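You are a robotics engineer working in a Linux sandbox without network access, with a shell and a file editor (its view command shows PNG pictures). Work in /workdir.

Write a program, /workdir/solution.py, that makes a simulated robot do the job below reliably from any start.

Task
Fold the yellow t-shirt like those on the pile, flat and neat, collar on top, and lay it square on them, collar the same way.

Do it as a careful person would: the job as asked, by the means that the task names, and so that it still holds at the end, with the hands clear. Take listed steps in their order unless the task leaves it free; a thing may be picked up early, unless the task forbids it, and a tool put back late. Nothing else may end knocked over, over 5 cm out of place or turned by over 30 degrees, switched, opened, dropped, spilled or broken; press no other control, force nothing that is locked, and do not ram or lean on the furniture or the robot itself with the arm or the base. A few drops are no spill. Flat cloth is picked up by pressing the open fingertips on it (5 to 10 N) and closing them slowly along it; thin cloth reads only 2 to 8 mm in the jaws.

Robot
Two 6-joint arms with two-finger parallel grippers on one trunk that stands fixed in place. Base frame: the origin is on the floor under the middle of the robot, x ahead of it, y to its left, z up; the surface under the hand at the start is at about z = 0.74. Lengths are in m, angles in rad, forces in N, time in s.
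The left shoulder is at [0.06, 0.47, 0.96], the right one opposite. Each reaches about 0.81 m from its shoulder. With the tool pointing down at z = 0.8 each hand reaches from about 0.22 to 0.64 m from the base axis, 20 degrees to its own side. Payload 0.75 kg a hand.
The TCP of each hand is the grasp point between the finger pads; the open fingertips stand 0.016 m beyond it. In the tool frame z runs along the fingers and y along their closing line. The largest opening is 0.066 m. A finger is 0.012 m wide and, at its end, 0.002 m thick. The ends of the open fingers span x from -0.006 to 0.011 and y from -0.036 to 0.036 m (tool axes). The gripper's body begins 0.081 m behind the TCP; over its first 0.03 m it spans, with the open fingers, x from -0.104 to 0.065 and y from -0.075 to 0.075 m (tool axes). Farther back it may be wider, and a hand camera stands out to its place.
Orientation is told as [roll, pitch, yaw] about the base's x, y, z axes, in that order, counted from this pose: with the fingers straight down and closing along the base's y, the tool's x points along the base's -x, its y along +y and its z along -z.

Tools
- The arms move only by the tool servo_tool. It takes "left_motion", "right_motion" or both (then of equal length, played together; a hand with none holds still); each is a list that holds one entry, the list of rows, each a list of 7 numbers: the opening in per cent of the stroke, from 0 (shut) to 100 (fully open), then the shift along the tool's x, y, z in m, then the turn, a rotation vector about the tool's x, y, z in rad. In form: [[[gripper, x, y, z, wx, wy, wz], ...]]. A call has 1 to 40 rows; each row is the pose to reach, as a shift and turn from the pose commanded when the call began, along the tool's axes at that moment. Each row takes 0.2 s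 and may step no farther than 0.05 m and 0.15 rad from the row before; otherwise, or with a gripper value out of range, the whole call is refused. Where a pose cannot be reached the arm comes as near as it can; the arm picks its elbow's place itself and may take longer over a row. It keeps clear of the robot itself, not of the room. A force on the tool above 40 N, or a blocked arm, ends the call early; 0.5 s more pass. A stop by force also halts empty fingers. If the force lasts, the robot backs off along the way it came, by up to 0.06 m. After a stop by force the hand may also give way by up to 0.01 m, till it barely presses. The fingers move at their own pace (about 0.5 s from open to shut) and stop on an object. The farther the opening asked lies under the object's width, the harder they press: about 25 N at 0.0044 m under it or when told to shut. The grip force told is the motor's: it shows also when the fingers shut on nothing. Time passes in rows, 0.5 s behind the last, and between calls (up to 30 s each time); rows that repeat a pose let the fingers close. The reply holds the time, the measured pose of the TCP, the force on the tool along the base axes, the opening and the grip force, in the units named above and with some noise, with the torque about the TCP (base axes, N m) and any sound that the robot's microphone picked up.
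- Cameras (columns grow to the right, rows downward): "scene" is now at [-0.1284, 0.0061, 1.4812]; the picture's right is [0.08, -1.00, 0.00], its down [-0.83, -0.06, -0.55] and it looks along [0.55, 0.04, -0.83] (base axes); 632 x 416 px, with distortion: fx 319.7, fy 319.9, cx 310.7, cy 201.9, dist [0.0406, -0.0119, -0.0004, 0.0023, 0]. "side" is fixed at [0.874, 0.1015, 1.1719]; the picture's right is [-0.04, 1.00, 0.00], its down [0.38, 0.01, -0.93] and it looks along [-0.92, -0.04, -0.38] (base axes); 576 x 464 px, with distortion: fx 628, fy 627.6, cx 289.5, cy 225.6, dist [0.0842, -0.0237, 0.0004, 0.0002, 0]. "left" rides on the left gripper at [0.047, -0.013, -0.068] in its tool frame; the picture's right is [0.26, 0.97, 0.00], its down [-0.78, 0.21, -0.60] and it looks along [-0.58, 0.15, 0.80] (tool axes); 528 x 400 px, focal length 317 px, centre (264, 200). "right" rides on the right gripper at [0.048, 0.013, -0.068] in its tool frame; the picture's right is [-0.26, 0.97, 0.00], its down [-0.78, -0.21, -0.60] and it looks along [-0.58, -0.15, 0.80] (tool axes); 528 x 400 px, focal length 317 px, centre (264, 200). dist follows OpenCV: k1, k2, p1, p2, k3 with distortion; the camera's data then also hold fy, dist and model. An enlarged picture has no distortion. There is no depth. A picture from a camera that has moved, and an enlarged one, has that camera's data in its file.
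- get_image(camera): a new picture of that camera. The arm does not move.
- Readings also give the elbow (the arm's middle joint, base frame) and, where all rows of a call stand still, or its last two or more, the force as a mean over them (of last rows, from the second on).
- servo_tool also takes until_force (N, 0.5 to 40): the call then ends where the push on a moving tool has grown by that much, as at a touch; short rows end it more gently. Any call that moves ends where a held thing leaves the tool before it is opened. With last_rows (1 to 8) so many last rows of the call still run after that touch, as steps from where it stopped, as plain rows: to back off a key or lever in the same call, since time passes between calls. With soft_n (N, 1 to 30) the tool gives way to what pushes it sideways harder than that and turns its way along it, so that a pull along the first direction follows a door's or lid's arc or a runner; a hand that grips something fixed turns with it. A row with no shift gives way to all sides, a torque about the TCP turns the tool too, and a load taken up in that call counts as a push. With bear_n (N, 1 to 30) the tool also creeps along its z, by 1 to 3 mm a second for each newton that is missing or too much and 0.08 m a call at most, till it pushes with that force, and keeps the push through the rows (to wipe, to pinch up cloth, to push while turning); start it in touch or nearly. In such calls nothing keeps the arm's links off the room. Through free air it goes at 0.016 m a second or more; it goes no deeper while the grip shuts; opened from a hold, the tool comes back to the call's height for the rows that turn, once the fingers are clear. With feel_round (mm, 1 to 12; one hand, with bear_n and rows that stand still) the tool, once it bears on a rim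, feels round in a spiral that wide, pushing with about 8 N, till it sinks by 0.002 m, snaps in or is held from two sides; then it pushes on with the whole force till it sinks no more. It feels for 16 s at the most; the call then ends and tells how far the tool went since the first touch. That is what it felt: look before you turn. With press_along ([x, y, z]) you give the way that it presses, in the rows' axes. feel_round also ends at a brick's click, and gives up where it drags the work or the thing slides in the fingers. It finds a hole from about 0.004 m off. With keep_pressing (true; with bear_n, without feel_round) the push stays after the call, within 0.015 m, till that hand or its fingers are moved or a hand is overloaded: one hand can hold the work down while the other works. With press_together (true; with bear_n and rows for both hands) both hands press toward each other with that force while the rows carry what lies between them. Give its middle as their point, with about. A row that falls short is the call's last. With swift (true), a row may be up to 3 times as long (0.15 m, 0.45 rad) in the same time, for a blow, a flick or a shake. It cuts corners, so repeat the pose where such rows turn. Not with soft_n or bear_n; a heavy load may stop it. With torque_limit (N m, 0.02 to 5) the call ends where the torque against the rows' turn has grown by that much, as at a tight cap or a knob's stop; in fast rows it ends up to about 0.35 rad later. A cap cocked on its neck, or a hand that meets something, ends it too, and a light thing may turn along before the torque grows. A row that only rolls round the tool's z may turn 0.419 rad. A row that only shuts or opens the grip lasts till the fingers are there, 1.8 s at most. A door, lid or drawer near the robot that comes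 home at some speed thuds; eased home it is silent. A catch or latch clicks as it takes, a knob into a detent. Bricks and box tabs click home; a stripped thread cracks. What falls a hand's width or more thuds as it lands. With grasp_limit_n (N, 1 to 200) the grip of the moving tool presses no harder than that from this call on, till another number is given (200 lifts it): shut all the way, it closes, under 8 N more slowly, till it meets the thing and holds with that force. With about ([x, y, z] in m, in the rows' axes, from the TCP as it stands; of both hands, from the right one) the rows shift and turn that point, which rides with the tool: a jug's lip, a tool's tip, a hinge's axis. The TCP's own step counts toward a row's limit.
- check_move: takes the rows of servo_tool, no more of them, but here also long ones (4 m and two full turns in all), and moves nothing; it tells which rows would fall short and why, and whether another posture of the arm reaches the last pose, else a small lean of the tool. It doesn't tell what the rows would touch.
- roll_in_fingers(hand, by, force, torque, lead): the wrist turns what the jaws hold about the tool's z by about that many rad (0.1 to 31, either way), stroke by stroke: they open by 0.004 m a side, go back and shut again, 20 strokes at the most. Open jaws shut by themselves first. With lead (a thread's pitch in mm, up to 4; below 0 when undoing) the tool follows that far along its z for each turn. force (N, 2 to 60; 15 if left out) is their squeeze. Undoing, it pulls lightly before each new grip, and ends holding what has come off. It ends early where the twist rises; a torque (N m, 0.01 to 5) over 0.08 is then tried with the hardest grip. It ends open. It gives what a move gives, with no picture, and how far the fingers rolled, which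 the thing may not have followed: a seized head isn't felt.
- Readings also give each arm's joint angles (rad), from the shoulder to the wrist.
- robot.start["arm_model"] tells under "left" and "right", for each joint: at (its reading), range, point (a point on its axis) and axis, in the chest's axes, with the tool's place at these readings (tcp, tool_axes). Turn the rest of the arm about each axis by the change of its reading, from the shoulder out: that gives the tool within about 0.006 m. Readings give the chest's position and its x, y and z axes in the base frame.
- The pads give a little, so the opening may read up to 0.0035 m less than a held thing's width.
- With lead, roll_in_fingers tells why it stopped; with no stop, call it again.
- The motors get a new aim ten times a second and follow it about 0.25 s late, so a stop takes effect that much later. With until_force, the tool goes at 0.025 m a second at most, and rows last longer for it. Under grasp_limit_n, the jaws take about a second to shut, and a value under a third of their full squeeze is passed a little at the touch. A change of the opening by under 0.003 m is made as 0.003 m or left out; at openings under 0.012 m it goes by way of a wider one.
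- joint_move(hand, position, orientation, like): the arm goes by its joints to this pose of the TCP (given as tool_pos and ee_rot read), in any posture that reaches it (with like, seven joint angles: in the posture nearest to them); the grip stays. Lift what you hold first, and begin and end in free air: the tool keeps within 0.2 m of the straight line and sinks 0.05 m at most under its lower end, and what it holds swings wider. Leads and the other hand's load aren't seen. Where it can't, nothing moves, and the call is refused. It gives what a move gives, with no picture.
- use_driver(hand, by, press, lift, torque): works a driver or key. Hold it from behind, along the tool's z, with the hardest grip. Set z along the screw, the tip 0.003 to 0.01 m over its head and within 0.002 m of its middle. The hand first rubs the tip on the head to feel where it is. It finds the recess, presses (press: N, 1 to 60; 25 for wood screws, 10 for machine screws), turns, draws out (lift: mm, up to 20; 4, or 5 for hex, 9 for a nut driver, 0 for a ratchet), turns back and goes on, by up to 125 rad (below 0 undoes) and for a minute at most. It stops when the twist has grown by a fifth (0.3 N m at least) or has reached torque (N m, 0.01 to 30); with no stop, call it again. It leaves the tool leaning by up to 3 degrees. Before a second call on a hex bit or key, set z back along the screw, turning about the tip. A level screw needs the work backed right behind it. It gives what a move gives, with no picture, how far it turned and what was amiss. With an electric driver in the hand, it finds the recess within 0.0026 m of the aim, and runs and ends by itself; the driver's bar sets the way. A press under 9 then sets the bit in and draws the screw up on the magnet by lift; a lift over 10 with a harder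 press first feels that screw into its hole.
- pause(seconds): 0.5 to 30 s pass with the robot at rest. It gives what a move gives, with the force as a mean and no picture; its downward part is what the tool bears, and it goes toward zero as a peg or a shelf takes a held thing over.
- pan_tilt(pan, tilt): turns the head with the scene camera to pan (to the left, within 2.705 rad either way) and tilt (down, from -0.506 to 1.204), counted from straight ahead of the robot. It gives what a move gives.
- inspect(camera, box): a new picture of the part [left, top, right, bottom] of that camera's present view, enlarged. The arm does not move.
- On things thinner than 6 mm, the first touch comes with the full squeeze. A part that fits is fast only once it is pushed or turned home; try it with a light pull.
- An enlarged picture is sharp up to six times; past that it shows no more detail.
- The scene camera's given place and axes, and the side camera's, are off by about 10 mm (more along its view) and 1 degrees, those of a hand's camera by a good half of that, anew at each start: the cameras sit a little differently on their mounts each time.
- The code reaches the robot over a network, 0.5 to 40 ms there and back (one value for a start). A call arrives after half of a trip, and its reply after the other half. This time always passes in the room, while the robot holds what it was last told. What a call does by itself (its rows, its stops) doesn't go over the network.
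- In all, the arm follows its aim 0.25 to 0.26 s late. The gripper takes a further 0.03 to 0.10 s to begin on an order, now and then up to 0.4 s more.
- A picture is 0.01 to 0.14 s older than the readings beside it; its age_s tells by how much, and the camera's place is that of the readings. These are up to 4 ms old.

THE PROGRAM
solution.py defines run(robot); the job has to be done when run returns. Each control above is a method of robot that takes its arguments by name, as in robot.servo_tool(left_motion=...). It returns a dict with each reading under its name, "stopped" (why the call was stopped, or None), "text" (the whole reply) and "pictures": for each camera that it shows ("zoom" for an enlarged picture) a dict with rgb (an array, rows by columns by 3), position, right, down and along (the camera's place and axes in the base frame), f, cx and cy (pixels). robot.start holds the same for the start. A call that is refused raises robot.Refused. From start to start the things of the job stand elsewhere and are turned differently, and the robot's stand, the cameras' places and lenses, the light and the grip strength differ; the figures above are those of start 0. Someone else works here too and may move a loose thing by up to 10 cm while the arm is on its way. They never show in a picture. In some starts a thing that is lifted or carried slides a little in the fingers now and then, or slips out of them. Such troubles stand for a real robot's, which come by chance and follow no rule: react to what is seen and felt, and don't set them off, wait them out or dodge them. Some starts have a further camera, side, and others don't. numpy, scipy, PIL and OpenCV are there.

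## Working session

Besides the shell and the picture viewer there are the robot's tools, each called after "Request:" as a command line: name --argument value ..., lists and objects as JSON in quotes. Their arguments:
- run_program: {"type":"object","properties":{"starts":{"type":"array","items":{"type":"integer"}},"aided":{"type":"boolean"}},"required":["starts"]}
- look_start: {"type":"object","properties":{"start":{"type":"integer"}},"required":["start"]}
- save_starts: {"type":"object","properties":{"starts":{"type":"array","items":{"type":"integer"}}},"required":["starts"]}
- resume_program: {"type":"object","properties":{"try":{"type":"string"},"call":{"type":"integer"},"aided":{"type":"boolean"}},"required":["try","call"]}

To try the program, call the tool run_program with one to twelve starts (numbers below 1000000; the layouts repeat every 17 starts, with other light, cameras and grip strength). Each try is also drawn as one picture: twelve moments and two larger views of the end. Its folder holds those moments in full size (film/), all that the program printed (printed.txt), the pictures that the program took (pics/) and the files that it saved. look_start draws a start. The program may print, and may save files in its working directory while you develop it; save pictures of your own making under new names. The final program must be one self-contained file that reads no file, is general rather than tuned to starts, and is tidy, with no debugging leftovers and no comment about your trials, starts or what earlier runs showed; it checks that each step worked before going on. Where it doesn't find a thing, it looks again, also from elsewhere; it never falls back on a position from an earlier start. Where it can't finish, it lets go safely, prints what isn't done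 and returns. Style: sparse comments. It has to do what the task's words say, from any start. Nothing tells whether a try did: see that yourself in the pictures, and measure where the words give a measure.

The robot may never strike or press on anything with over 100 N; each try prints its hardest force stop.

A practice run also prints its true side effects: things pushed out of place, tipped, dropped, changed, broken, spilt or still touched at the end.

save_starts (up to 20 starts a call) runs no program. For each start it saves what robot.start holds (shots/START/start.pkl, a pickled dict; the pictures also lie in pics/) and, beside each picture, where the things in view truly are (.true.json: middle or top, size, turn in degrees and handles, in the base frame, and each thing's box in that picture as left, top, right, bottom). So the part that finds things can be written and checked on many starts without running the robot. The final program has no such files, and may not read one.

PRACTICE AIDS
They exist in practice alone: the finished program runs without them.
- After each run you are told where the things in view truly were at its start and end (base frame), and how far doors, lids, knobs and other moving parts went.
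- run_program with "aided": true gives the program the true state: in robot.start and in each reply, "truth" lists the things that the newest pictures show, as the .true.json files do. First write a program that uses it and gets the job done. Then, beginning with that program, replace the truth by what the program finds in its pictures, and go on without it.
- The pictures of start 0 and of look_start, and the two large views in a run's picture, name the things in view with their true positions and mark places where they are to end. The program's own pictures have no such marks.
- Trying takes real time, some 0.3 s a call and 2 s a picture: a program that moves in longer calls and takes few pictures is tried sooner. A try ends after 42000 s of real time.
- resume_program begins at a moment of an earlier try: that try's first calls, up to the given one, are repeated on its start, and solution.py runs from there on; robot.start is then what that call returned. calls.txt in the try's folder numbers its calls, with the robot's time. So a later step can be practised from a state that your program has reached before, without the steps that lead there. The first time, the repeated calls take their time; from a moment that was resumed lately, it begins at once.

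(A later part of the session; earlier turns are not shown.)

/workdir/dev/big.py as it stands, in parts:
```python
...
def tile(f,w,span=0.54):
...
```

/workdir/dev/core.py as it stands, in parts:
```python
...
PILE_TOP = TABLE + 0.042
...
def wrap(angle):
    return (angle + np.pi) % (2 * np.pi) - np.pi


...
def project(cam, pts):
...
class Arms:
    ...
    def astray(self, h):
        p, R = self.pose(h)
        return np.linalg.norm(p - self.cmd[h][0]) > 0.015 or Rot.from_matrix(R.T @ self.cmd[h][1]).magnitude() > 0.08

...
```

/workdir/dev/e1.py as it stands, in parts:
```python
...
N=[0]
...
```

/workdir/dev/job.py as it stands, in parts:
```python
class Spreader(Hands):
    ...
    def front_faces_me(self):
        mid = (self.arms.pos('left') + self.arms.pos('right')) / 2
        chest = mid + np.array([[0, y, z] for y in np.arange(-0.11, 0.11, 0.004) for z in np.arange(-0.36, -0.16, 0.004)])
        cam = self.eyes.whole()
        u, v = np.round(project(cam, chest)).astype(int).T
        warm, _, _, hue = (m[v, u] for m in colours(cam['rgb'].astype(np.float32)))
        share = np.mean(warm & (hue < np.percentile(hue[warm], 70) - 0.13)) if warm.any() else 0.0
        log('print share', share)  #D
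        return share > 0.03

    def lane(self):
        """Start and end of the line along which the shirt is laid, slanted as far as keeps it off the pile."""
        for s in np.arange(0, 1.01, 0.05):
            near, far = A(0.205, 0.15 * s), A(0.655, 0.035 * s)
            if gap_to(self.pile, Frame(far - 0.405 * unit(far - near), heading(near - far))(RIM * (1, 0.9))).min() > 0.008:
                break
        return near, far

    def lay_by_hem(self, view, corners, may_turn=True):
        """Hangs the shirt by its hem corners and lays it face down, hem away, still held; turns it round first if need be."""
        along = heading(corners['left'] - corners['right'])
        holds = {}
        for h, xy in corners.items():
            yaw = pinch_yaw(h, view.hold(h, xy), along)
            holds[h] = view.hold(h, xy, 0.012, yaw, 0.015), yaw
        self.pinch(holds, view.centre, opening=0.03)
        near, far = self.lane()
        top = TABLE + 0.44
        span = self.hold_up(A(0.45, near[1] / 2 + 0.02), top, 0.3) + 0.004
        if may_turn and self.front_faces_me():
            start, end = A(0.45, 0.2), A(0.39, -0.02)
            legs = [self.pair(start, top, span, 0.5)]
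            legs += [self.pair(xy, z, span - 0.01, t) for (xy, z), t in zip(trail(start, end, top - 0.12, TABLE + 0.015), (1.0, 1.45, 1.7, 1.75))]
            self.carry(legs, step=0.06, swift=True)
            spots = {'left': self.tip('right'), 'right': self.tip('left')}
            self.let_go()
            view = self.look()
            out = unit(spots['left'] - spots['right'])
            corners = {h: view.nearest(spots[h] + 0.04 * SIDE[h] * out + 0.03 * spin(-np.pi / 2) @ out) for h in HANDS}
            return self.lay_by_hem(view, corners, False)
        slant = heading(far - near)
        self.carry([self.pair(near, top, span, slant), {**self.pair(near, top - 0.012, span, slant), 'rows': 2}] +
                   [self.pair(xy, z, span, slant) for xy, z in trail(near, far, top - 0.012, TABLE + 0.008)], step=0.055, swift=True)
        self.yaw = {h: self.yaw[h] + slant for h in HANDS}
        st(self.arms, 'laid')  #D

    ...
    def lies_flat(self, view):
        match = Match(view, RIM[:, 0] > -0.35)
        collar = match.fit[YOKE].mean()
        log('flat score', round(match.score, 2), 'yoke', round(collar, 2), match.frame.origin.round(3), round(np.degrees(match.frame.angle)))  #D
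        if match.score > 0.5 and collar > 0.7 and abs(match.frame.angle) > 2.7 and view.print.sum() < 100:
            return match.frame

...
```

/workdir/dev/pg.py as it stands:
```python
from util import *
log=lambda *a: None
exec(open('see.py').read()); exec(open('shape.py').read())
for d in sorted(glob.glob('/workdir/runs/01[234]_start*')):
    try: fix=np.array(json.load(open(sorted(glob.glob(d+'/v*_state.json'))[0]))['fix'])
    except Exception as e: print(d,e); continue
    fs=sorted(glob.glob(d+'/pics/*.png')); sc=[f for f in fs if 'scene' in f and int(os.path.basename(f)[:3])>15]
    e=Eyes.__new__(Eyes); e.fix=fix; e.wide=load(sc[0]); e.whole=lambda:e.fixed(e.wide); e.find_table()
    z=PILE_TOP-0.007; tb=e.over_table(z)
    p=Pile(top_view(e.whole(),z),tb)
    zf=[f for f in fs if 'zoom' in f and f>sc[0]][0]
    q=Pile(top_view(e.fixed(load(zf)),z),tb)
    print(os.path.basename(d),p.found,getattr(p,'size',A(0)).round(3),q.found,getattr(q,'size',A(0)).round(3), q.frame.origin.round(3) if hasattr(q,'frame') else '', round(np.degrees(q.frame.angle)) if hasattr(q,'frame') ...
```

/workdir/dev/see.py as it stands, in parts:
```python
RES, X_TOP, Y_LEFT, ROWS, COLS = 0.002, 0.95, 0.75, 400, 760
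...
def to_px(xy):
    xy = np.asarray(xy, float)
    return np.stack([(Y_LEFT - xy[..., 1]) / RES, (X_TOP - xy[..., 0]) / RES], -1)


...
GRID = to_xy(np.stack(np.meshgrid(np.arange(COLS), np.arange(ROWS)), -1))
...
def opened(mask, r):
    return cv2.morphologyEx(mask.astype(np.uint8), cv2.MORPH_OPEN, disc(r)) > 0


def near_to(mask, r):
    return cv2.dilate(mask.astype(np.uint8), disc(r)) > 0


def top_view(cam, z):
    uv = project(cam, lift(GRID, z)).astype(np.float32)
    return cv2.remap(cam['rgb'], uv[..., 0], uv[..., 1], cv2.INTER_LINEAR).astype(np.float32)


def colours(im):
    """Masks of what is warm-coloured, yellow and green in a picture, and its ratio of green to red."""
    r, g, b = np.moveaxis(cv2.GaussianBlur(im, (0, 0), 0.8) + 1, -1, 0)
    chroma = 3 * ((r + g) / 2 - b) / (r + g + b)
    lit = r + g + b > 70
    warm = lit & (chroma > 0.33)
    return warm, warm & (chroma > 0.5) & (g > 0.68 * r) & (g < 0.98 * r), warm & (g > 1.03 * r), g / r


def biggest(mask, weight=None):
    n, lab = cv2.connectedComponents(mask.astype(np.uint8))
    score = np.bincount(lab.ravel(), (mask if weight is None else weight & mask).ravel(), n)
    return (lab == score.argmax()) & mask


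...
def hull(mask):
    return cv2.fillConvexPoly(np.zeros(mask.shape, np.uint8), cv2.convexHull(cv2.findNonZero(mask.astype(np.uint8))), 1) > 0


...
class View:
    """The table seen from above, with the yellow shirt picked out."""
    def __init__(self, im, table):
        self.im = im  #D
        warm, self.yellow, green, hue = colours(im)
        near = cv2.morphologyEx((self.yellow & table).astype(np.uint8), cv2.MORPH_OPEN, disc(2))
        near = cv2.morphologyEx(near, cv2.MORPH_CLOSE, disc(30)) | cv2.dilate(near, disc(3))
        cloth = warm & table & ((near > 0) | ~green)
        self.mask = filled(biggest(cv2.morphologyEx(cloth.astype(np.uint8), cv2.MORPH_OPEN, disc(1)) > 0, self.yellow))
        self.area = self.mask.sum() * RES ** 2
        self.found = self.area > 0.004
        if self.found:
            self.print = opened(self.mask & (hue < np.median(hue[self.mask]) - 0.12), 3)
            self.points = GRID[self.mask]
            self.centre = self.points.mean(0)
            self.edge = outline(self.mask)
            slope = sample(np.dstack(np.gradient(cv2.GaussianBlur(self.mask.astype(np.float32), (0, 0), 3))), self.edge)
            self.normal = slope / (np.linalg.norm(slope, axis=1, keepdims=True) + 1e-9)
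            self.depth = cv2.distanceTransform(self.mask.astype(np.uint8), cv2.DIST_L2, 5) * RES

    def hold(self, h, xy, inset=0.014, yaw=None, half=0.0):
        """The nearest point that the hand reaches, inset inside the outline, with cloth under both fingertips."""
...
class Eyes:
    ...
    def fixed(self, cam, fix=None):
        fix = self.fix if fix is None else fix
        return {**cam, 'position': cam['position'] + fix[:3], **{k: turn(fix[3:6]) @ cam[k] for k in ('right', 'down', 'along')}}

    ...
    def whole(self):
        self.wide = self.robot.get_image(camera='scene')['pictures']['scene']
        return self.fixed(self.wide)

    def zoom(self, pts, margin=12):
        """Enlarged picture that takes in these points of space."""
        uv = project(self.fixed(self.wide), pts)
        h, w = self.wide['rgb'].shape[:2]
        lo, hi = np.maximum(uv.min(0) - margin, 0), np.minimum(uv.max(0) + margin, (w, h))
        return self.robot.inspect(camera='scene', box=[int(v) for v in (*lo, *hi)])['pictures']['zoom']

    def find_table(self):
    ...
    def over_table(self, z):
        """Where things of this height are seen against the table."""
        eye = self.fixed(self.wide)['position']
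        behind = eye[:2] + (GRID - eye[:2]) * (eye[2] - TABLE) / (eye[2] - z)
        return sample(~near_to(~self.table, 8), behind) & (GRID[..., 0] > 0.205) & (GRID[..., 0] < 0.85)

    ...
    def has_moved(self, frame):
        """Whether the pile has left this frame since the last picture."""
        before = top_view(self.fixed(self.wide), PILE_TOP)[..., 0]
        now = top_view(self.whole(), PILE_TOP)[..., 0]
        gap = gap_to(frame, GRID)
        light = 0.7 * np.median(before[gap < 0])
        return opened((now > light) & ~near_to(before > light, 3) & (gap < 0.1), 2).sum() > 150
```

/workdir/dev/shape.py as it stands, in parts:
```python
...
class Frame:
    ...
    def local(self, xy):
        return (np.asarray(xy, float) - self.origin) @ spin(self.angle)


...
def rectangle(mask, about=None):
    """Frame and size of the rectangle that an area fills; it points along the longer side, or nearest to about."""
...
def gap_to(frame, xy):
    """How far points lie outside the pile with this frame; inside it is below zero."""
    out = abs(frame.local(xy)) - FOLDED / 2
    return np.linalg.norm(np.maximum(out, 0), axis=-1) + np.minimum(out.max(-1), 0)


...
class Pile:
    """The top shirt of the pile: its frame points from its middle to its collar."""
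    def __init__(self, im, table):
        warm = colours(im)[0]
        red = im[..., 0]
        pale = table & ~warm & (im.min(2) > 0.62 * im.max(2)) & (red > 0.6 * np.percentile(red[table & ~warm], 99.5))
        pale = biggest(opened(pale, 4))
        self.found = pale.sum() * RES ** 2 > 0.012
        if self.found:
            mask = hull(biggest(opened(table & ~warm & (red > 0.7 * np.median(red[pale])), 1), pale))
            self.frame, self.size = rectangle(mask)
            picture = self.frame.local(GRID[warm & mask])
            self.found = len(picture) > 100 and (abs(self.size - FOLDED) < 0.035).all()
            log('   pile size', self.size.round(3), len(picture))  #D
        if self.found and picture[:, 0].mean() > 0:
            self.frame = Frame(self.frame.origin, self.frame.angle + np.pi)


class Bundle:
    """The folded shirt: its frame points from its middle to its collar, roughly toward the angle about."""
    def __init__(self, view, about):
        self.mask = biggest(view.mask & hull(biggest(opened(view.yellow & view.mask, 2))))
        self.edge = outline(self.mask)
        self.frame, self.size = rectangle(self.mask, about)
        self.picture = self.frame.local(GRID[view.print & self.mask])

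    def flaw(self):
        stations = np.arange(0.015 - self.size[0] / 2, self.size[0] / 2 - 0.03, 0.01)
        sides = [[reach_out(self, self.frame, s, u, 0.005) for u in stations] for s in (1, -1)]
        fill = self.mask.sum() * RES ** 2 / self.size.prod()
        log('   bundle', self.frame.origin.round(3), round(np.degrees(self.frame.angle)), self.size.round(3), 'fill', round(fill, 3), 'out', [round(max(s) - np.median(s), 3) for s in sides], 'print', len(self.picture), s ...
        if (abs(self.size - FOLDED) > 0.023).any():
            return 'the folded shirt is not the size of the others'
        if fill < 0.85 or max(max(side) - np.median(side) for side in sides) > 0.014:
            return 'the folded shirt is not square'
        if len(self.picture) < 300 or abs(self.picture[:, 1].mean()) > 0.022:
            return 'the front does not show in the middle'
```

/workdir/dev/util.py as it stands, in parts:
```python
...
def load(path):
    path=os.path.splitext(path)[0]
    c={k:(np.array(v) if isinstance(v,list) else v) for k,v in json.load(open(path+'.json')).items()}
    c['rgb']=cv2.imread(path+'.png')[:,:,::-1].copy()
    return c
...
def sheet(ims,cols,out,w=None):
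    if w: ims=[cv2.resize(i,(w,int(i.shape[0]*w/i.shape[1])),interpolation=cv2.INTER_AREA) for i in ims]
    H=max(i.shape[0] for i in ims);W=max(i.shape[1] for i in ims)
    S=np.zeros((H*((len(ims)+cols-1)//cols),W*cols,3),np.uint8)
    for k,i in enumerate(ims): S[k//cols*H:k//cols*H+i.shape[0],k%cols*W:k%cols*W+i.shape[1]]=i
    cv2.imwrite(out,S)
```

View /workdir/dev/s.png

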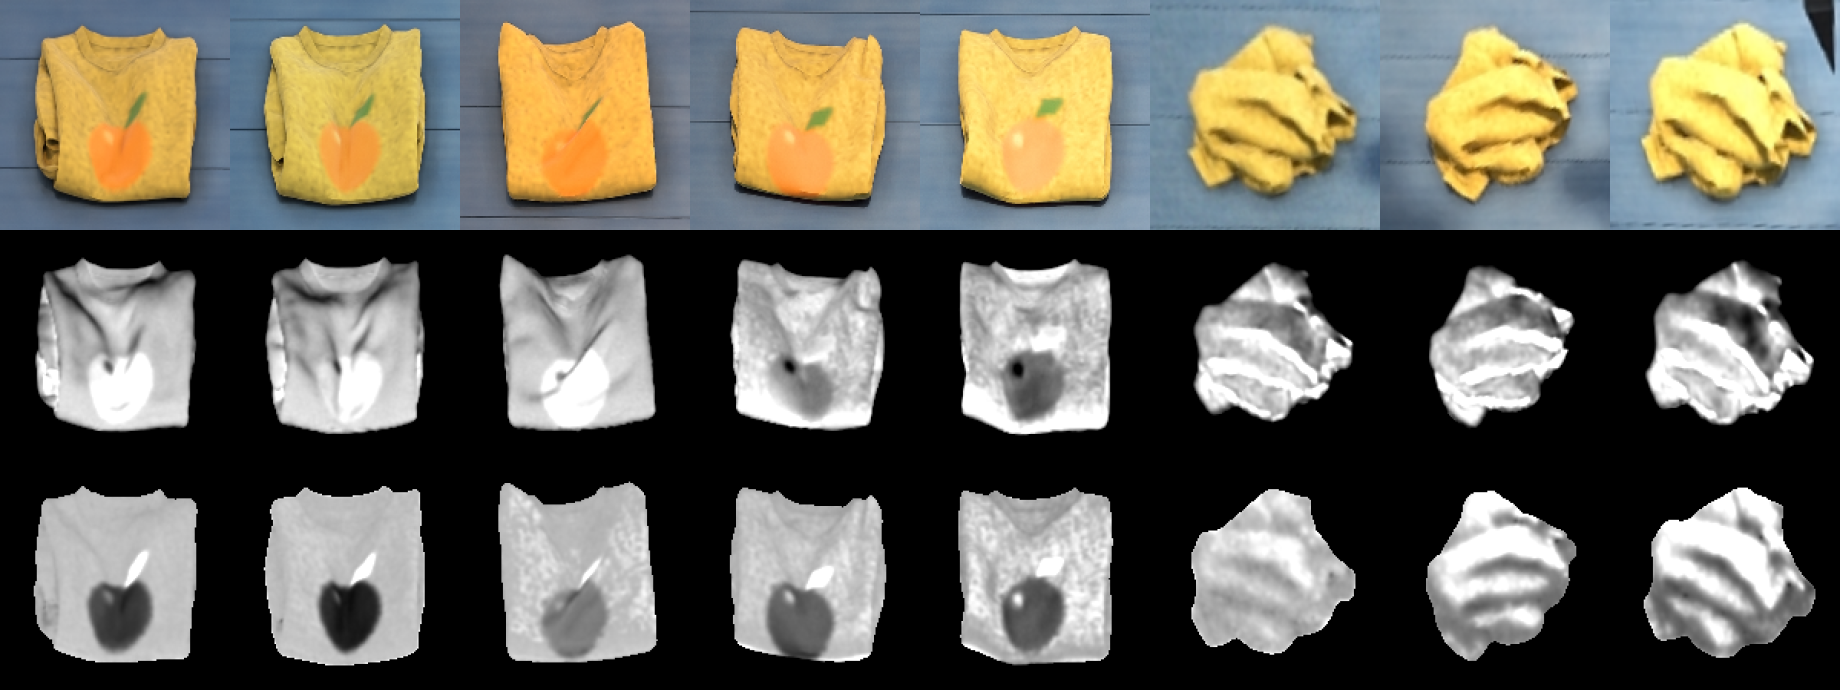

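```bash
cd /workdir/dev; python3 - <<'E'
import re
s=open('see.py').read()
s=s.replace('''    """Masks of what is warm-coloured, yellow and green in a picture, and its ratio of green to red."""''','''    """Masks of what is warm-coloured, yellow and green in a picture, and its hue from red (0) to yellow (1)."""''')
s=s.replace('''    return warm, warm & (chroma > 0.5) & (g > 0.68 * r) & (g < 0.98 * r), warm & (g > 1.03 * r), g / r
''','''    return warm, warm & (chroma > 0.47) & (g > 0.64 * r) & (g < 1.01 * r), warm & (g > 1.04 * r), (g - b) / np.maximum(r - b, 1)


def paleness(im):
    """High on white cloth and low on the blue table, even where that shines."""
    return 1.5 * im[..., 0] - 0.5 * im[..., 2]
''')
s=s.replace("warm, self.yellow, green, hue = colours(im)","warm, self.yellow, green, _ = colours(im)")
s=s.replace("            self.print = opened(self.mask & (hue < np.median(hue[self.mask]) - 0.12), 3)\n","")
s=s.replace('''cv2.DIST_L2, 5) * RES
''','''cv2.DIST_L2, 5) * RES
            self.leaf = opened(green & (self.depth > 0.02), 1)
''')
s=s.replace('''        before = top_view(self.fixed(self.wide), PILE_TOP)[..., 0]
        now = top_view(self.whole(), PILE_TOP)[..., 0]
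        gap = gap_to(frame, GRID)
        light = 0.7 * np.median(before[gap < 0])
''','''        before = paleness(top_view(self.fixed(self.wide), PILE_TOP))
        now = paleness(top_view(self.whole(), PILE_TOP))
        gap = gap_to(frame, GRID)
        light = 0.6 * np.median(before[gap < 0]) + 0.4 * np.median(before[self.table])
''')
open('see.py','w').write(s)
s=open('shape.py').read()
a=s.index('        warm = colours(im)[0]'); b=s.index('            self.found = len(picture)')
s=s[:a]+'''        pale, plain = paleness(im), table & ~colours(im)[0]
        ground = np.median(pale[plain])
        core = biggest(opened(plain & (pale > 0.45 * ground + 0.55 * np.percentile(pale[plain], 99)), 4))
        self.found = core.sum() * RES ** 2 > 0.012
        if self.found:
            white = np.median(im[core], 0)
            mask = hull(biggest(opened(plain & (pale > 0.45 * ground + 0.55 * paleness(white)), 1), core))
            self.frame, self.size = rectangle(mask)
            picture = self.frame.local(GRID[opened(mask & (im[..., 2] * white[0] < 0.82 * im[..., 0] * white[2]), 2)])
'''+s[b:]
s=s.replace("self.picture = self.frame.local(GRID[view.print & self.mask])","self.leaf = self.frame.local(GRID[view.leaf & ~near_to(~self.mask, 10)])")
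s=s.replace("'print', len(self.picture), self.picture.mean(0).round(3) if len(self.picture) else '')","'leaf', len(self.leaf), self.leaf.mean(0).round(3) if len(self.leaf) else '')")
s=s.replace("if len(self.picture) < 300 or abs(self.picture[:, 1].mean()) > 0.022:","if len(self.leaf) < 8 or abs(self.leaf[:, 1].mean()) > 0.05:")
open('shape.py','w').write(s)
s=open('job.py').read()
s=s.replace("view.print.sum() < 100","view.leaf.sum() < 15")
open('job.py','w').write(s)
E
cat > ps.py <<'E'
from util import *
log=lambda *a: None
exec(open('see.py').read()); exec(open('shape.py').read())
bad=[];E=[]
for k in range(1000,1060):
    cam=load(f'../shots/{k}/pics/000_scene.png'); T=json.load(open(f'../shots/{k}/pics/000_scene.true.json'))['things']
    w=[t for t in T if 'white' in t['name']]
    if not w: continue
    e=Eyes.__new__(Eyes); e.fix=np.zeros(10); e.wide=cam; e.whole=lambda:cam; e.find_table()
    z=PILE_TOP-0.007; im=top_view(cam,z); p=Pile(im,e.over_table(z))
    if p.found:
        d=np.degrees(wrap(p.frame.angle-np.radians(w[0]['yaw']+90))); E.append([*p.size,d])
        if abs(d)>8: print(k,'angle',d)
    else:
        print(k,'not found',getattr(p,'size',None)); c=to_px(w[0]['centre'][:2]).astype(int); bad.append(cv2.getRectSubPix(im[:,:,::-1].astype(np.uint8),(240,240),tuple(map(float,c))))
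print(len(E),np.percentile(E,(0,10,50,90,100),axis=0).round(3))
if bad: sheet(bad,8,'s.png')
E
python3 ps.py; python3 pg.py | awk '{print $1,$2,$3,$4,$5,$6,$7}' | head -40
cat > lf.py <<'E'
from util import *
log=lambda *a: None
exec(open('see.py').read()); exec(open('shape.py').read())
tb=(GRID[...,0]>0.19)&(GRID[...,1]>-0.7)&(GRID[...,1]<0.55)&(GRID[...,0]<0.85)
for d in sorted(glob.glob('/workdir/runs/020_start*')):
    out=[]
    for f in sorted(glob.glob(d+'/v*_raw.png')):
        if 'bundle' in f or 'fold_' in f:
            v=View(cv2.imread(f)[:,:,::-1].astype(np.float32),tb)
            if 'bundle' in f:
                b=Bundle(v,0); out.append('%d(%.0f)'%(len(b.leaf),1000*b.leaf[:,1].mean() if len(b.leaf) else 0))
            else: out.append(v.leaf.sum())
    print(d[-2:],*out)
E
python3 lf.py
```

```text
1049 not found [0.22036283 0.10936153]
49 [[ 0.208  0.173 -1.868]
 [ 0.214  0.177 -1.375]
 [ 0.221  0.183  0.759]
 [ 0.227  0.188  2.672]
 [ 0.232  0.192  7.236]]
012_start0 True [0.222 0.185] True [0.224 0.184]
012_start10 True [0.222 0.183] True [0.222 0.185]
012_start11 True [0.223 0.184] True [0.224 0.184]
012_start13 True [0.221 0.183] True [0.223 0.185]
012_start16 True [0.219 0.182] True [0.22 0.183]
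012_start2 True [0.22 0.183] True [0.221 0.185]
012_start3 True [0.22 0.183] True [0.223 0.184]
012_start4 True [0.221 0.185] True [0.223 0.186]
012_start5 True [0.221 0.185] True [0.222 0.185]
012_start6 True [0.221 0.183] True [0.222 0.184]
012_start7 True [0.22 0.183] True [0.222 0.184]
012_start9 True [0.221 0.184] True [0.222 0.186]
013_start18 True [0.22 0.183] True [0.221 0.185]
013_start19 True [0.221 0.183] True [0.223 0.185]
013_start22 True [0.221 0.185] True [0.222 0.186]
013_start23 True [0.221 0.182] True [0.223 0.183]
013_start24 True [0.219 0.184] True [0.221 0.183]
013_start25 True [0.221 0.187] True [0.223 0.187]
013_start26 True [0.221 0.182] True [0.222 0.184]
013_start28 True [0.222 0.184] True [0.224 0.185]
013_start29 True [0.221 0.184] True [0.222 0.186]
013_start30 True [0.221 0.183] True [0.222 0.183]
013_start31 True [0.221 0.184] True [0.223 0.184]
013_start32 True [0.221 0.184] True [0.222 0.184]
014_start35 True [0.221 0.182] True [0.222 0.184]
014_start36 True [0.221 0.183] True [0.223 0.185]
014_start39 True [0.22 0.187] True [0.221 0.187]
014_start40 True [0.221 0.182] True [0.22 0.183]
014_start41 True [0.219 0.183] True [0.221 0.182]
014_start42 True [0.223 0.186] True [0.225 0.188]
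014_start43 True [0.221 0.184] True [0.223 0.183]
014_start45 True [0.222 0.183] True [0.225 0.185]
014_start46 True [0.222 0.186] True [0.22 0.184]
014_start47 True [0.22 0.184] True [0.221 0.184]
014_start48 True [0.221 0.182] True [0.223 0.185]
014_start49 True [0.222 0.183] True [0.223 0.183]
51 0 0 0 0 0 112 75(-10) 76(-9) 98(-16) 97(-15) 100(-24) 98(-22) 102(-21)
52 0 0 0 0 0 0 134 38(-26) 38(-27) 59(-28) 59(-28) 86(-30) 117(-37)
54 0 0 0 0 0 67 60(-30) 60(-31) 63(-29) 71(-28) 71(-28) 80(-32) 81(-30) 83(-32) 86(-33) 86(-38) 86(-37)
56 0 0 0 0 0 174 65(-25) 65(-25) 74(-28) 74(-28) 90(-26) 92(-26) 80(-26) 95(-26) 88(-25)
57 0 0 0 0 0 69 114(-23) 113(-23) 100(-24) 100(-24) 98(-24) 99(-32) 107(-30) 100(-31)
58 0 0 0 0 0 0 0 0 110 0(0) 0(0) 8(-9) 8(-9) 22(-9) 5(-7)
59
61 0 0 0 0 0 124 23(-32) 21(-33) 63(-28) 62(-28) 80(-34) 82(-35) 82(-35) 78(-35) 85(-35) 86(-37)
62 0 0 0 0 0 0 0 0 109 99(-23) 99(-22) 26(-27) 26(-27) 26(-26) 56(-23) 56(-24) 52(-24) 58(-25) 62(-26) 57(-25) 49(-24) 45(-24)
63 0 0 0 0 0 91 66(-17) 68(-17) 78(-20) 78(-22) 75(-25) 78(-27)
64 0 0 0 0 0 125 94(-19) 94(-19) 98(-19) 98(-20) 94(-25) 106(-18) 109(-17) 115(-16)
65
```

```bash
cd /workdir/dev; cat > lf2.py <<'E'
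from util import *
log=lambda *a: None
exec(open('see.py').read()); exec(open('shape.py').read())
tb=(GRID[...,0]>0.19)&(GRID[...,1]>-0.7)&(GRID[...,1]<0.55)&(GRID[...,0]<0.85)
for d in sorted(glob.glob('/workdir/runs/020_start*')+glob.glob('/workdir/runs/014_start*')):
    out=[]
    fs=sorted(glob.glob(d+'/v*_raw.png')); sp=[f for f in fs if 'spread' in f][-1:]
    for f in sp+[f for f in fs if 'fold_' in f][:2]+[f for f in fs if 'bundle' in f][::3]:
        im=cv2.imread(f)[:,:,::-1].astype(np.float32); v=View(im,tb)
        r,g,b=np.moveaxis(cv2.GaussianBlur(im,(0,0),0.8)+1,-1,0); m=v.depth>0.02; q=g/r
        warm=colours(im)[0]
        n=[opened(m&warm&(q>np.median(q[m])+t)&(r<0.85*np.median(r[m])),1).sum() for t in (0.12,0.16,0.2)]
        out.append(os.path.basename(f)[4]+'/'.join(map(str,n)))
    print(d[-11:],*out)
E
python3 lf2.py
```

```text
014_start35 b118/104/88
014_start36 b122/102/88
014_start39 b99/89/68
014_start40 b143/123/107
014_start41 b136/116/103
014_start42 b128/110/101
014_start43 b100/86/69
014_start45 b126/110/100
014_start46 b98/82/72
014_start47 b124/105/91
014_start48 b164/140/125
014_start49 b107/85/73
020_start51 s0/0/0 f0/0/0 f0/0/0 b124/109/90 b139/126/111 b151/135/115
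020_start52 s0/0/0 f0/0/0 f0/0/0 b89/73/60 b103/91/76
020_start54 s0/0/0 f0/0/0 f0/0/0 b88/74/63 b101/85/75 b115/95/87 b124/107/94
020_start56 s0/0/0 f0/0/0 f0/0/0 b91/72/56 b96/80/65 b103/83/68
020_start57 s0/0/0 f0/0/0 f0/0/0 b156/138/125 b143/127/108 b146/120/109
020_start58 s0/0/0 f0/0/0 f0/0/0 b17/8/0 b76/59/44
020_start59 s0/0/0
020_start61 s0/0/0 f0/0/0 f0/0/0 b51/43/30 b104/90/75 b127/109/96 b131/114/100
020_start62 s0/0/0 f0/0/0 f0/0/0 b138/114/103 b63/45/34 b88/71/59 b96/84/62 b82/71/54
020_start63 s0/0/0 f0/0/0 f0/0/0 b120/100/91 b116/105/82
020_start64 s0/0/0 f0/0/0 f0/0/0 b114/95/86 b113/95/84 b122/106/91
020_start65
```

```bash
cd /workdir/runs; grep -h 'print share' 01[34]_*/log.txt 020_*/log.txt | awk '{printf "%.3f ",$3}'; echo; grep -c 'print share' 020_*/log.txt; grep 'print share' 020_start58/log.txt 020_start64/log.txt 020_start63/log.txt; grep -n -B3 -A3 'get_image' 020_start58/calls.txt | sed -n 1,30p | cut -c1-200; ls 020_start58/pics | head -50
```

```text
0.000 0.000 0.000 0.000 0.000 0.000 0.000 0.000 0.000 0.000 0.000 0.000 0.000 0.000 0.000 0.000 0.000 0.000 0.000 0.000 0.000 0.000 0.000 0.000 0.000 0.000 0.000 0.000 0.000 0.000 0.120 0.000 0.000 0.000 0.000 
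020_start51/log.txt:1
020_start52/log.txt:1
020_start54/log.txt:1
020_start56/log.txt:1
020_start57/log.txt:1
020_start58/log.txt:1
020_start59/log.txt:1
020_start61/log.txt:1
020_start62/log.txt:1
020_start63/log.txt:1
020_start64/log.txt:1
020_start65/log.txt:0
020_start58/log.txt:print share 0.0
020_start64/log.txt:print share 0.0
020_start63/log.txt:print share 0.0
1-1 1.4 s servo_tool
2-2 2.6 s pan_tilt
3:3 2.6 s get_image
4-4 3.8 s servo_tool
5-5 4.5 s servo_tool
6-6 4.6 s inspect
--
18-18 11.0 s inspect
19-19 11.1 s inspect
20-20 12.7 s servo_tool
21:21 12.7 s get_image
22:22 12.8 s get_image
23-23 13.0 s inspect
24:24 13.1 s get_image
25-25 13.2 s inspect
26-26 13.3 s check_move
27-27 15.2 s servo_tool
28-28 17.2 s servo_tool
29-29 19.3 s servo_tool
30-30 24.7 s servo_tool
31:31 24.7 s get_image
32-32 24.8 s inspect
33-33 24.9 s check_move
34-34 27.2 s servo_tool
--
40-40 37.4 s servo_tool
41-41 38.5 s servo_tool
42-42 40.6 s servo_tool
43:43 40.6 s get_image
44-44 40.7 s inspect
000_left.json
000_left.png
000_right.json
000_right.png
000_scene.json
000_scene.png
000_side.json
000_side.png
003_scene.json
003_scene.png
006_zoom.json
006_zoom.png
007_zoom.json
007_zoom.png
010_zoom.json
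010_zoom.png
011_zoom.json
011_zoom.png
015_zoom.json
015_zoom.png
016_zoom.json
016_zoom.png
019_zoom.json
019_zoom.png
020_zoom.json
020_zoom.png
022_scene.json
022_scene.png
023_scene.json
023_scene.png
024_zoom.json
024_zoom.png
025_scene.json
025_scene.png
026_zoom.json
026_zoom.png
034_scene.json
034_scene.png
035_zoom.json
035_zoom.png
048_scene.json
048_scene.png
049_zoom.json
049_zoom.png
056_scene.json
056_scene.png
058_scene.json
058_scene.png
059_zoom.json
059_zoom.png
```

```bash
cd /workdir/dev; python3 - <<'E'
s=open('see.py').read()
s=s.replace('''    """Masks of what is warm-coloured, yellow and green in a picture, and its hue from red (0) to yellow (1)."""''','''    """Masks of what is warm-coloured, yellow and green in a picture."""''')
s=s.replace(", warm & (g > 1.04 * r), (g - b) / np.maximum(r - b, 1)\n",''', warm & (g > 1.04 * r)


def leaf_in(im, cloth):
    """Mask of the green leaf that is printed on the yellow shirt's front."""
    r, g, _ = np.moveaxis(cv2.GaussianBlur(im, (0, 0), 0.8) + 1, -1, 0)
    cloth = cloth & colours(im)[0]
    return opened(cloth & (g / r > np.median((g / r)[cloth]) + 0.12) & (r < 0.85 * np.median(r[cloth])), 1) if cloth.any() else cloth
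''')
s=s.replace("warm, self.yellow, green, _ = colours(im)","warm, self.yellow, green = colours(im)")
s=s.replace("self.leaf = opened(green & (self.depth > 0.02), 1)","self.leaf = leaf_in(im, self.depth > 0.02)")
open('see.py','w').write(s)
s=open('job.py').read()
a=s.index("        chest = mid + np.array"); b=s.index("    def lane(self)")
s=s[:a]+'''        chest = mid + np.array([[(0, y, z) for y in np.arange(-0.12, 0.12, RES)] for z in np.arange(-0.38, -0.18, RES)])
        cam = self.eyes.zoom(chest.reshape(-1, 3))
        im = cv2.remap(cam['rgb'], project(self.eyes.fixed(cam), chest).astype(np.float32), None, cv2.INTER_LINEAR).astype(np.float32)
        cv2.imwrite('hanging%02d.png' % N[0], im[:, :, ::-1]); log('leaf', leaf_in(im, ~near_to(~colours(im)[0], 5)).sum())  #D
        return leaf_in(im, ~near_to(~colours(im)[0], 5)).sum() > 25

'''+s[b:]
s=s.replace('''        if may_turn and self.front_faces_me():''','''        face_up = view.leaf.sum() > 60 and min(xy[0] for xy in corners.values()) > view.centre[0] + 0.08
        if may_turn and (face_up or self.front_faces_me()):''')
open('job.py','w').write(s)
s=open('shape.py').read()
s=s.replace("if len(self.leaf) < 8 or","if len(self.leaf) < 5 or")
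open('shape.py','w').write(s)
s=open('core.py').read()
s=s.replace("self.cmd[h][0]) > 0.015 or","self.cmd[h][0]) > 0.03 or")
open('core.py','w').write(s)
E
grep -n 'colours(' *.py | grep -v '_0[0-9][0-9].py\|_old\|sol_' | cut -c1-150
grep -A3 '^pushing\|^PUSH STOP\|^   push' /workdir/runs/020_start62/log.txt | grep -v '^--' | cut -c1-170 | head -90
```

```text
big.py:7:        im=cv2.imread(f); m=opened(colours(im[:,:,::-1].astype(np.float32))[1],2); m=biggest(m); q=np.argwhere(m)
big.py:12:        m=biggest(opened(colours(im[:,:,::-1].astype(np.float32))[1],2)); q=np.argwhere(m); c=(q.min(0)+q.max(0))//2; r=int(max(80,np.ptp(q,
job.py:52:        cv2.imwrite('hanging%02d.png' % N[0], im[:, :, ::-1]); log('leaf', leaf_in(im, ~near_to(~colours(im)[0], 5)).sum())  #D
job.py:53:        return leaf_in(im, ~near_to(~colours(im)[0], 5)).sum() > 25
jp.py:12:            m=biggest(opened(colours(im[:,:,::-1].astype(np.float32))[1],2)); q=np.argwhere(m)
lf2.py:11:        warm=colours(im)[0]
see.py:41:def colours(im):
see.py:53:    cloth = cloth & colours(im)[0]
see.py:109:        warm, self.yellow, green = colours(im)
shape.py:106:        pale, plain = paleness(im), table & ~colours(im)[0]
   push right side 180.0 aside 0.001 slip -0.19 to (0.349-0.319j) -11.0 cost 0.012 0.015 [0.16 0.33 0.33 0.33 0.33 0.33 0.33 0.33]
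pushing t=158.2 real=4164  
     r [0.5998, -0.4564, 0.766] err [2 2 3] rerr 0.01 F [1.7, 0.2, 2.4] w 0.066 0.0
   tips z 0.7502
pushing t=159.5 real=4171  
     r [0.5371, -0.4116, 0.7657] err [ 2 -5 -3] rerr 0.02 F [12.4, -1.8, 1.9] w 0.066 0.1
   tips z 0.7506
pushing t=160.8 real=4181  
     r [0.4639, -0.3467, 0.7672] err [ 3 -4 -2] rerr 0.01 F [10.7, 0.3, 1.1] w 0.066 0.0
   tips z 0.7521
   pile size [0.221 0.184] 1790
   push right side 90.0 aside -0.016 slip 0.12 to (0.332+0.003j) -0.0 cost 0.015 0.004 [0.33 0.33 0.33 0.33 0.33 0.33 0.33 0.33]
pushing t=166.6 real=4206  
     r [0.3346, -0.4582, 0.7669] err [4 3 5] rerr 0.02 F [0.9, -0.8, 3.0] w 0.066 0.0
   tips z 0.7519
pushing t=168.7 real=4218  
     r [0.3474, -0.3154, 0.7701] err [1 0 5] rerr 0.02 F [-3.8, -4.5, 6.9] w 0.066 0.1
   tips z 0.755
pushing t=171.2 real=4234  
     r [0.3555, -0.0968, 0.7698] err [10 -3  8] rerr 0.03 F [-3.1, -5.2, 5.6] w 0.066 0.0
   tips z 0.7547
   pile size [0.22  0.183] 1776
   push left side -90.0 aside -0.033 slip 0.23 to (0.403-0.171j) 11.0 cost 0.013 0.018 [0.33 0.33 0.33 0.33 0.33 0.33 0.33 0.33]
pushing t=194.7 real=4871  
     l [0.3152, 0.1335, 0.7669] err [ 0 -3  5] rerr 0.01 F [-0.8, 0.2, 1.8] w 0.066 0.1
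   tips z 0.7518
PUSH STOP t=195.8 real=4882 stopped in row 3 (left hand): the force on the tool passed its limit at 40 N (the readings are from after the stop); the commanded pose is now
     l [0.3161, 0.1276, 0.7649] err [0 0 0] rerr 0.00 F [1.9, -2.1, 0.1] w 0.066 0.2
     r [0.2884, -0.4989, 1.0775] err [-2  1 -3] rerr 0.02 F [-1.2, -0.8, -0.1] w 0.0403 0.0
     truth [[0.436, 0.012, 0.801], [0.439, -0.099, 0.79], [0.292, -0.064, 0.799], [0.292, 0.08, 0.8]] neck [0.432, -0.014, 0.801] open 0.28 top 0.833 []
   push left side -90.0 aside -0.033 slip 0.23 to (0.403-0.171j) 11.0 cost 0.013 0.018 [0.33 0.33 0.33 0.33 0.33 0.33 0.33 0.33]
pushing t=201.6 real=4911  
     l [0.3153, 0.1341, 0.7687] err [ 1 -2  7] rerr 0.01 F [0.9, -0.5, 2.4] w 0.0658 0.1
   tips z 0.7536
pushing t=203.4 real=4953  
     l [0.3339, 0.05, 0.7667] err [ 9 12  3] rerr 0.02 F [-6.0, 14.5, 11.3] w 0.066 0.7
   tips z 0.7515
PUSH STOP t=204.3 real=4978 stopped in row 2 (left hand): the force on the tool passed its limit at 40 N (the readings are from after the stop); the commanded pose is now
     l [0.3351, 0.045, 0.7665] err [0 0 0] rerr 0.00 F [2.8, -4.4, 3.2] w 0.0658 0.2
     r [0.2885, -0.4988, 1.0775] err [-2  1 -3] rerr 0.02 F [-1.7, -1.0, -0.1] w 0.0403 0.1
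     truth [[0.44, -0.059, 0.801], [0.432, -0.171, 0.79], [0.29, -0.123, 0.799], [0.3, 0.02, 0.8]] neck [0.434, -0.085, 0.8] open 0.28 top 0.832 []
   push left side -90.0 aside -0.042 slip 0.33 to (0.39-0.18j) 6.0 cost 0.012 0.02 [0.33 0.33 0.33 0.33 0.33 0.33 0.33 0.33]
pushing t=210.2 real=5021  
     l [0.3194, 0.0719, 0.7672] err [ 1 -2  5] rerr 0.02 F [0.4, -1.4, 1.8] w 0.066 0.1
   tips z 0.7521
PUSH STOP t=211.2 real=5023 stopped in row 3 (left hand): the force on the tool passed its limit at 40 N (the readings are from after the stop); the commanded pose is now
     l [0.3214, 0.0646, 0.7665] err [0 0 0] rerr 0.00 F [3.3, -3.6, 2.9] w 0.066 0.1
     r [0.2885, -0.4988, 1.0775] err [-2  1 -3] rerr 0.02 F [0.3, -0.1, 0.0] w 0.0403 0.1
     truth [[0.44, -0.059, 0.801], [0.432, -0.171, 0.79], [0.29, -0.123, 0.799], [0.3, 0.02, 0.8]] neck [0.434, -0.085, 0.8] open 0.28 top 0.832 []
   push left side -90.0 aside -0.042 slip 0.42 to (0.412-0.213j) 1.0 cost 0.013 0.018 [0.33 0.33 0.33 0.33 0.33 0.33 0.33 0.58]
pushing t=217.2 real=5043  
     l [0.3153, 0.0709, 0.7684] err [ 0 -2  6] rerr 0.01 F [1.2, -1.4, 3.0] w 0.066 0.0
   tips z 0.7533
PUSH STOP t=218.8 real=5065 stopped in row 6 (left hand): the force on the tool passed its limit at 40 N (the readings are from after the stop); the commanded pose is now
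     l [0.3283, 0.0251, 0.7668] err [0 0 0] rerr 0.00 F [5.2, -5.8, 2.5] w 0.066 0.0
     r [0.2886, -0.4988, 1.0774] err [-1  1 -3] rerr 0.02 F [-0.5, 0.7, 0.5] w 0.0403 0.1
     truth [[0.441, -0.085, 0.801], [0.43, -0.197, 0.79], [0.289, -0.145, 0.799], [0.304, -0.003, 0.8]] neck [0.434, -0.111, 0.8] open 0.28 top 0.832 []
   push left side -90.0 aside -0.042 slip 0.51 to (0.417-0.224j) -0.0 cost 0.017 0.018 [0.33 0.33 0.33 0.33 0.33 0.33 0.45 0.58]
pushing t=224.8 real=5095  
     l [0.3208, 0.0492, 0.77] err [ 1 -1  8] rerr 0.01 F [0.8, -1.5, 2.3] w 0.066 0.1
   tips z 0.7549
PUSH STOP t=226.7 real=5117 stopped in row 6 (left hand): the force on the tool passed its limit at 40 N (the readings are from after the stop); the commanded pose is now
     l [0.3354, -0.01, 0.7676] err [0 0 0] rerr 0.00 F [4.2, -5.0, 3.8] w 0.066 0.1
     r [0.2886, -0.4988, 1.0774] err [-1  1 -3] rerr 0.02 F [-0.1, 0.4, -0.8] w 0.0403 0.1
     truth [[0.441, -0.124, 0.801], [0.425, -0.235, 0.79], [0.287, -0.176, 0.799], [0.307, -0.035, 0.8]] neck [0.433, -0.15, 0.8] open 0.28 top 0.832 []
   push left side -90.0 aside -0.042 slip 0.52 to (0.4-0.227j) 1.0 cost 0.022 0.028 [0.33 0.33 0.33 0.33 0.33 0.33 0.45 0.58]
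pushing t=232.8 real=5143  
     l [0.3272, 0.0169, 0.7694] err [-1 -1  7] rerr 0.01 F [0.6, -0.6, 2.6] w 0.0658 0.0
   tips z 0.7543
pushing t=234.2 real=5159  
     l [0.3393, -0.0481, 0.7685] err [6 8 5] rerr 0.01 F [-4.3, 11.0, 7.0] w 0.066 0.2
   tips z 0.7533
PUSH STOP t=235.4 real=5183 stopped in row 4 (left hand): the force on the tool passed its limit at 40 N (the readings are from after the stop); the commanded pose is now
     l [0.3526, -0.085, 0.769] err [0 0 0] rerr 0.00 F [7.2, -12.6, 0.2] w 0.0655 0.0
     r [0.2886, -0.4988, 1.0774] err [-1  1 -3] rerr 0.02 F [-0.5, 0.4, 0.0] w 0.0403 0.1
     truth [[0.448, -0.2, 0.8], [0.428, -0.31, 0.79], [0.292, -0.247, 0.799], [0.318, -0.106, 0.799]] neck [0.44, -0.226, 0.8] open 0.29 top 0.832 [([0.357, -0.191], -102
   push right side -90.0 aside -0.042 slip 0.49 to (0.424-0.457j) -18.0 cost 0.017 0.011 [0.33 0.33 0.33 0.33 0.33 0.33 0.33 0.33]
pushing t=241.8 real=5215  
     r [0.3377, -0.049, 0.7697] err [0 6 8] rerr 0.01 F [0.8, 0.6, 2.7] w 0.066 0.1
   tips z 0.7545
pushing t=243.6 real=5237  
     r [0.3586, -0.1735, 0.7622] err [-3  3 -7] rerr 0.01 F [5.0, 5.8, -4.0] w 0.066 0.1
   tips z 0.7471
pushing t=245.7 real=5279  
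     r [0.4084, -0.3455, 0.7672] err [-3  8 -5] rerr 0.02 F [5.1, 4.4, -3.1] w 0.066 0.2
   tips z 0.7521
     truth [[0.457, -0.481, 0.8], [0.407, -0.582, 0.79], [0.294, -0.484, 0.799], [0.356, -0.356, 0.8]] neck [0.441, -0.504, 0.8] open 0.28 top 0.832 [([0.371, -0.449], -1
   push right side 90.0 aside 0.021 slip -0.22 to (0.433-0.363j) -24.0 cost 0.011 0.009 [0.33 0.33 0.33 0.33 0.33 0.33 0.33 0.33]
pushing t=251.4 real=5313  
     r [0.2978, -0.5554, 0.7633] err [4 7 1] rerr 0.02 F [1.4, -0.9, 2.4] w 0.066 0.0
```

```bash
cd /workdir/dev; cat > fs.py <<'E'
"""fs.py RUN w starts: last strip, raised, first bundle per start."""
from big import *
run,w=sys.argv[1],int(sys.argv[2]); cols=[]
for k in sys.argv[3:]:
    d=f'/workdir/runs/{run}_start{k}'
    g=lambda p:sorted(glob.glob(d+'/v*'+p+'_raw.png'))
    if not g('bundle'): continue
    cols.append(np.vstack([tile(f,w) for f in (g('fold_sides')[-1],g('fold_half')[0],g('bundle')[0])]))
sheet(cols,len(cols) if len(cols)<7 else (len(cols)+1)//2,'/workdir/dev/s.png')
E
python3 fs.py 020 320 52 54 56 57 58 64
```

```text
(no output)
```

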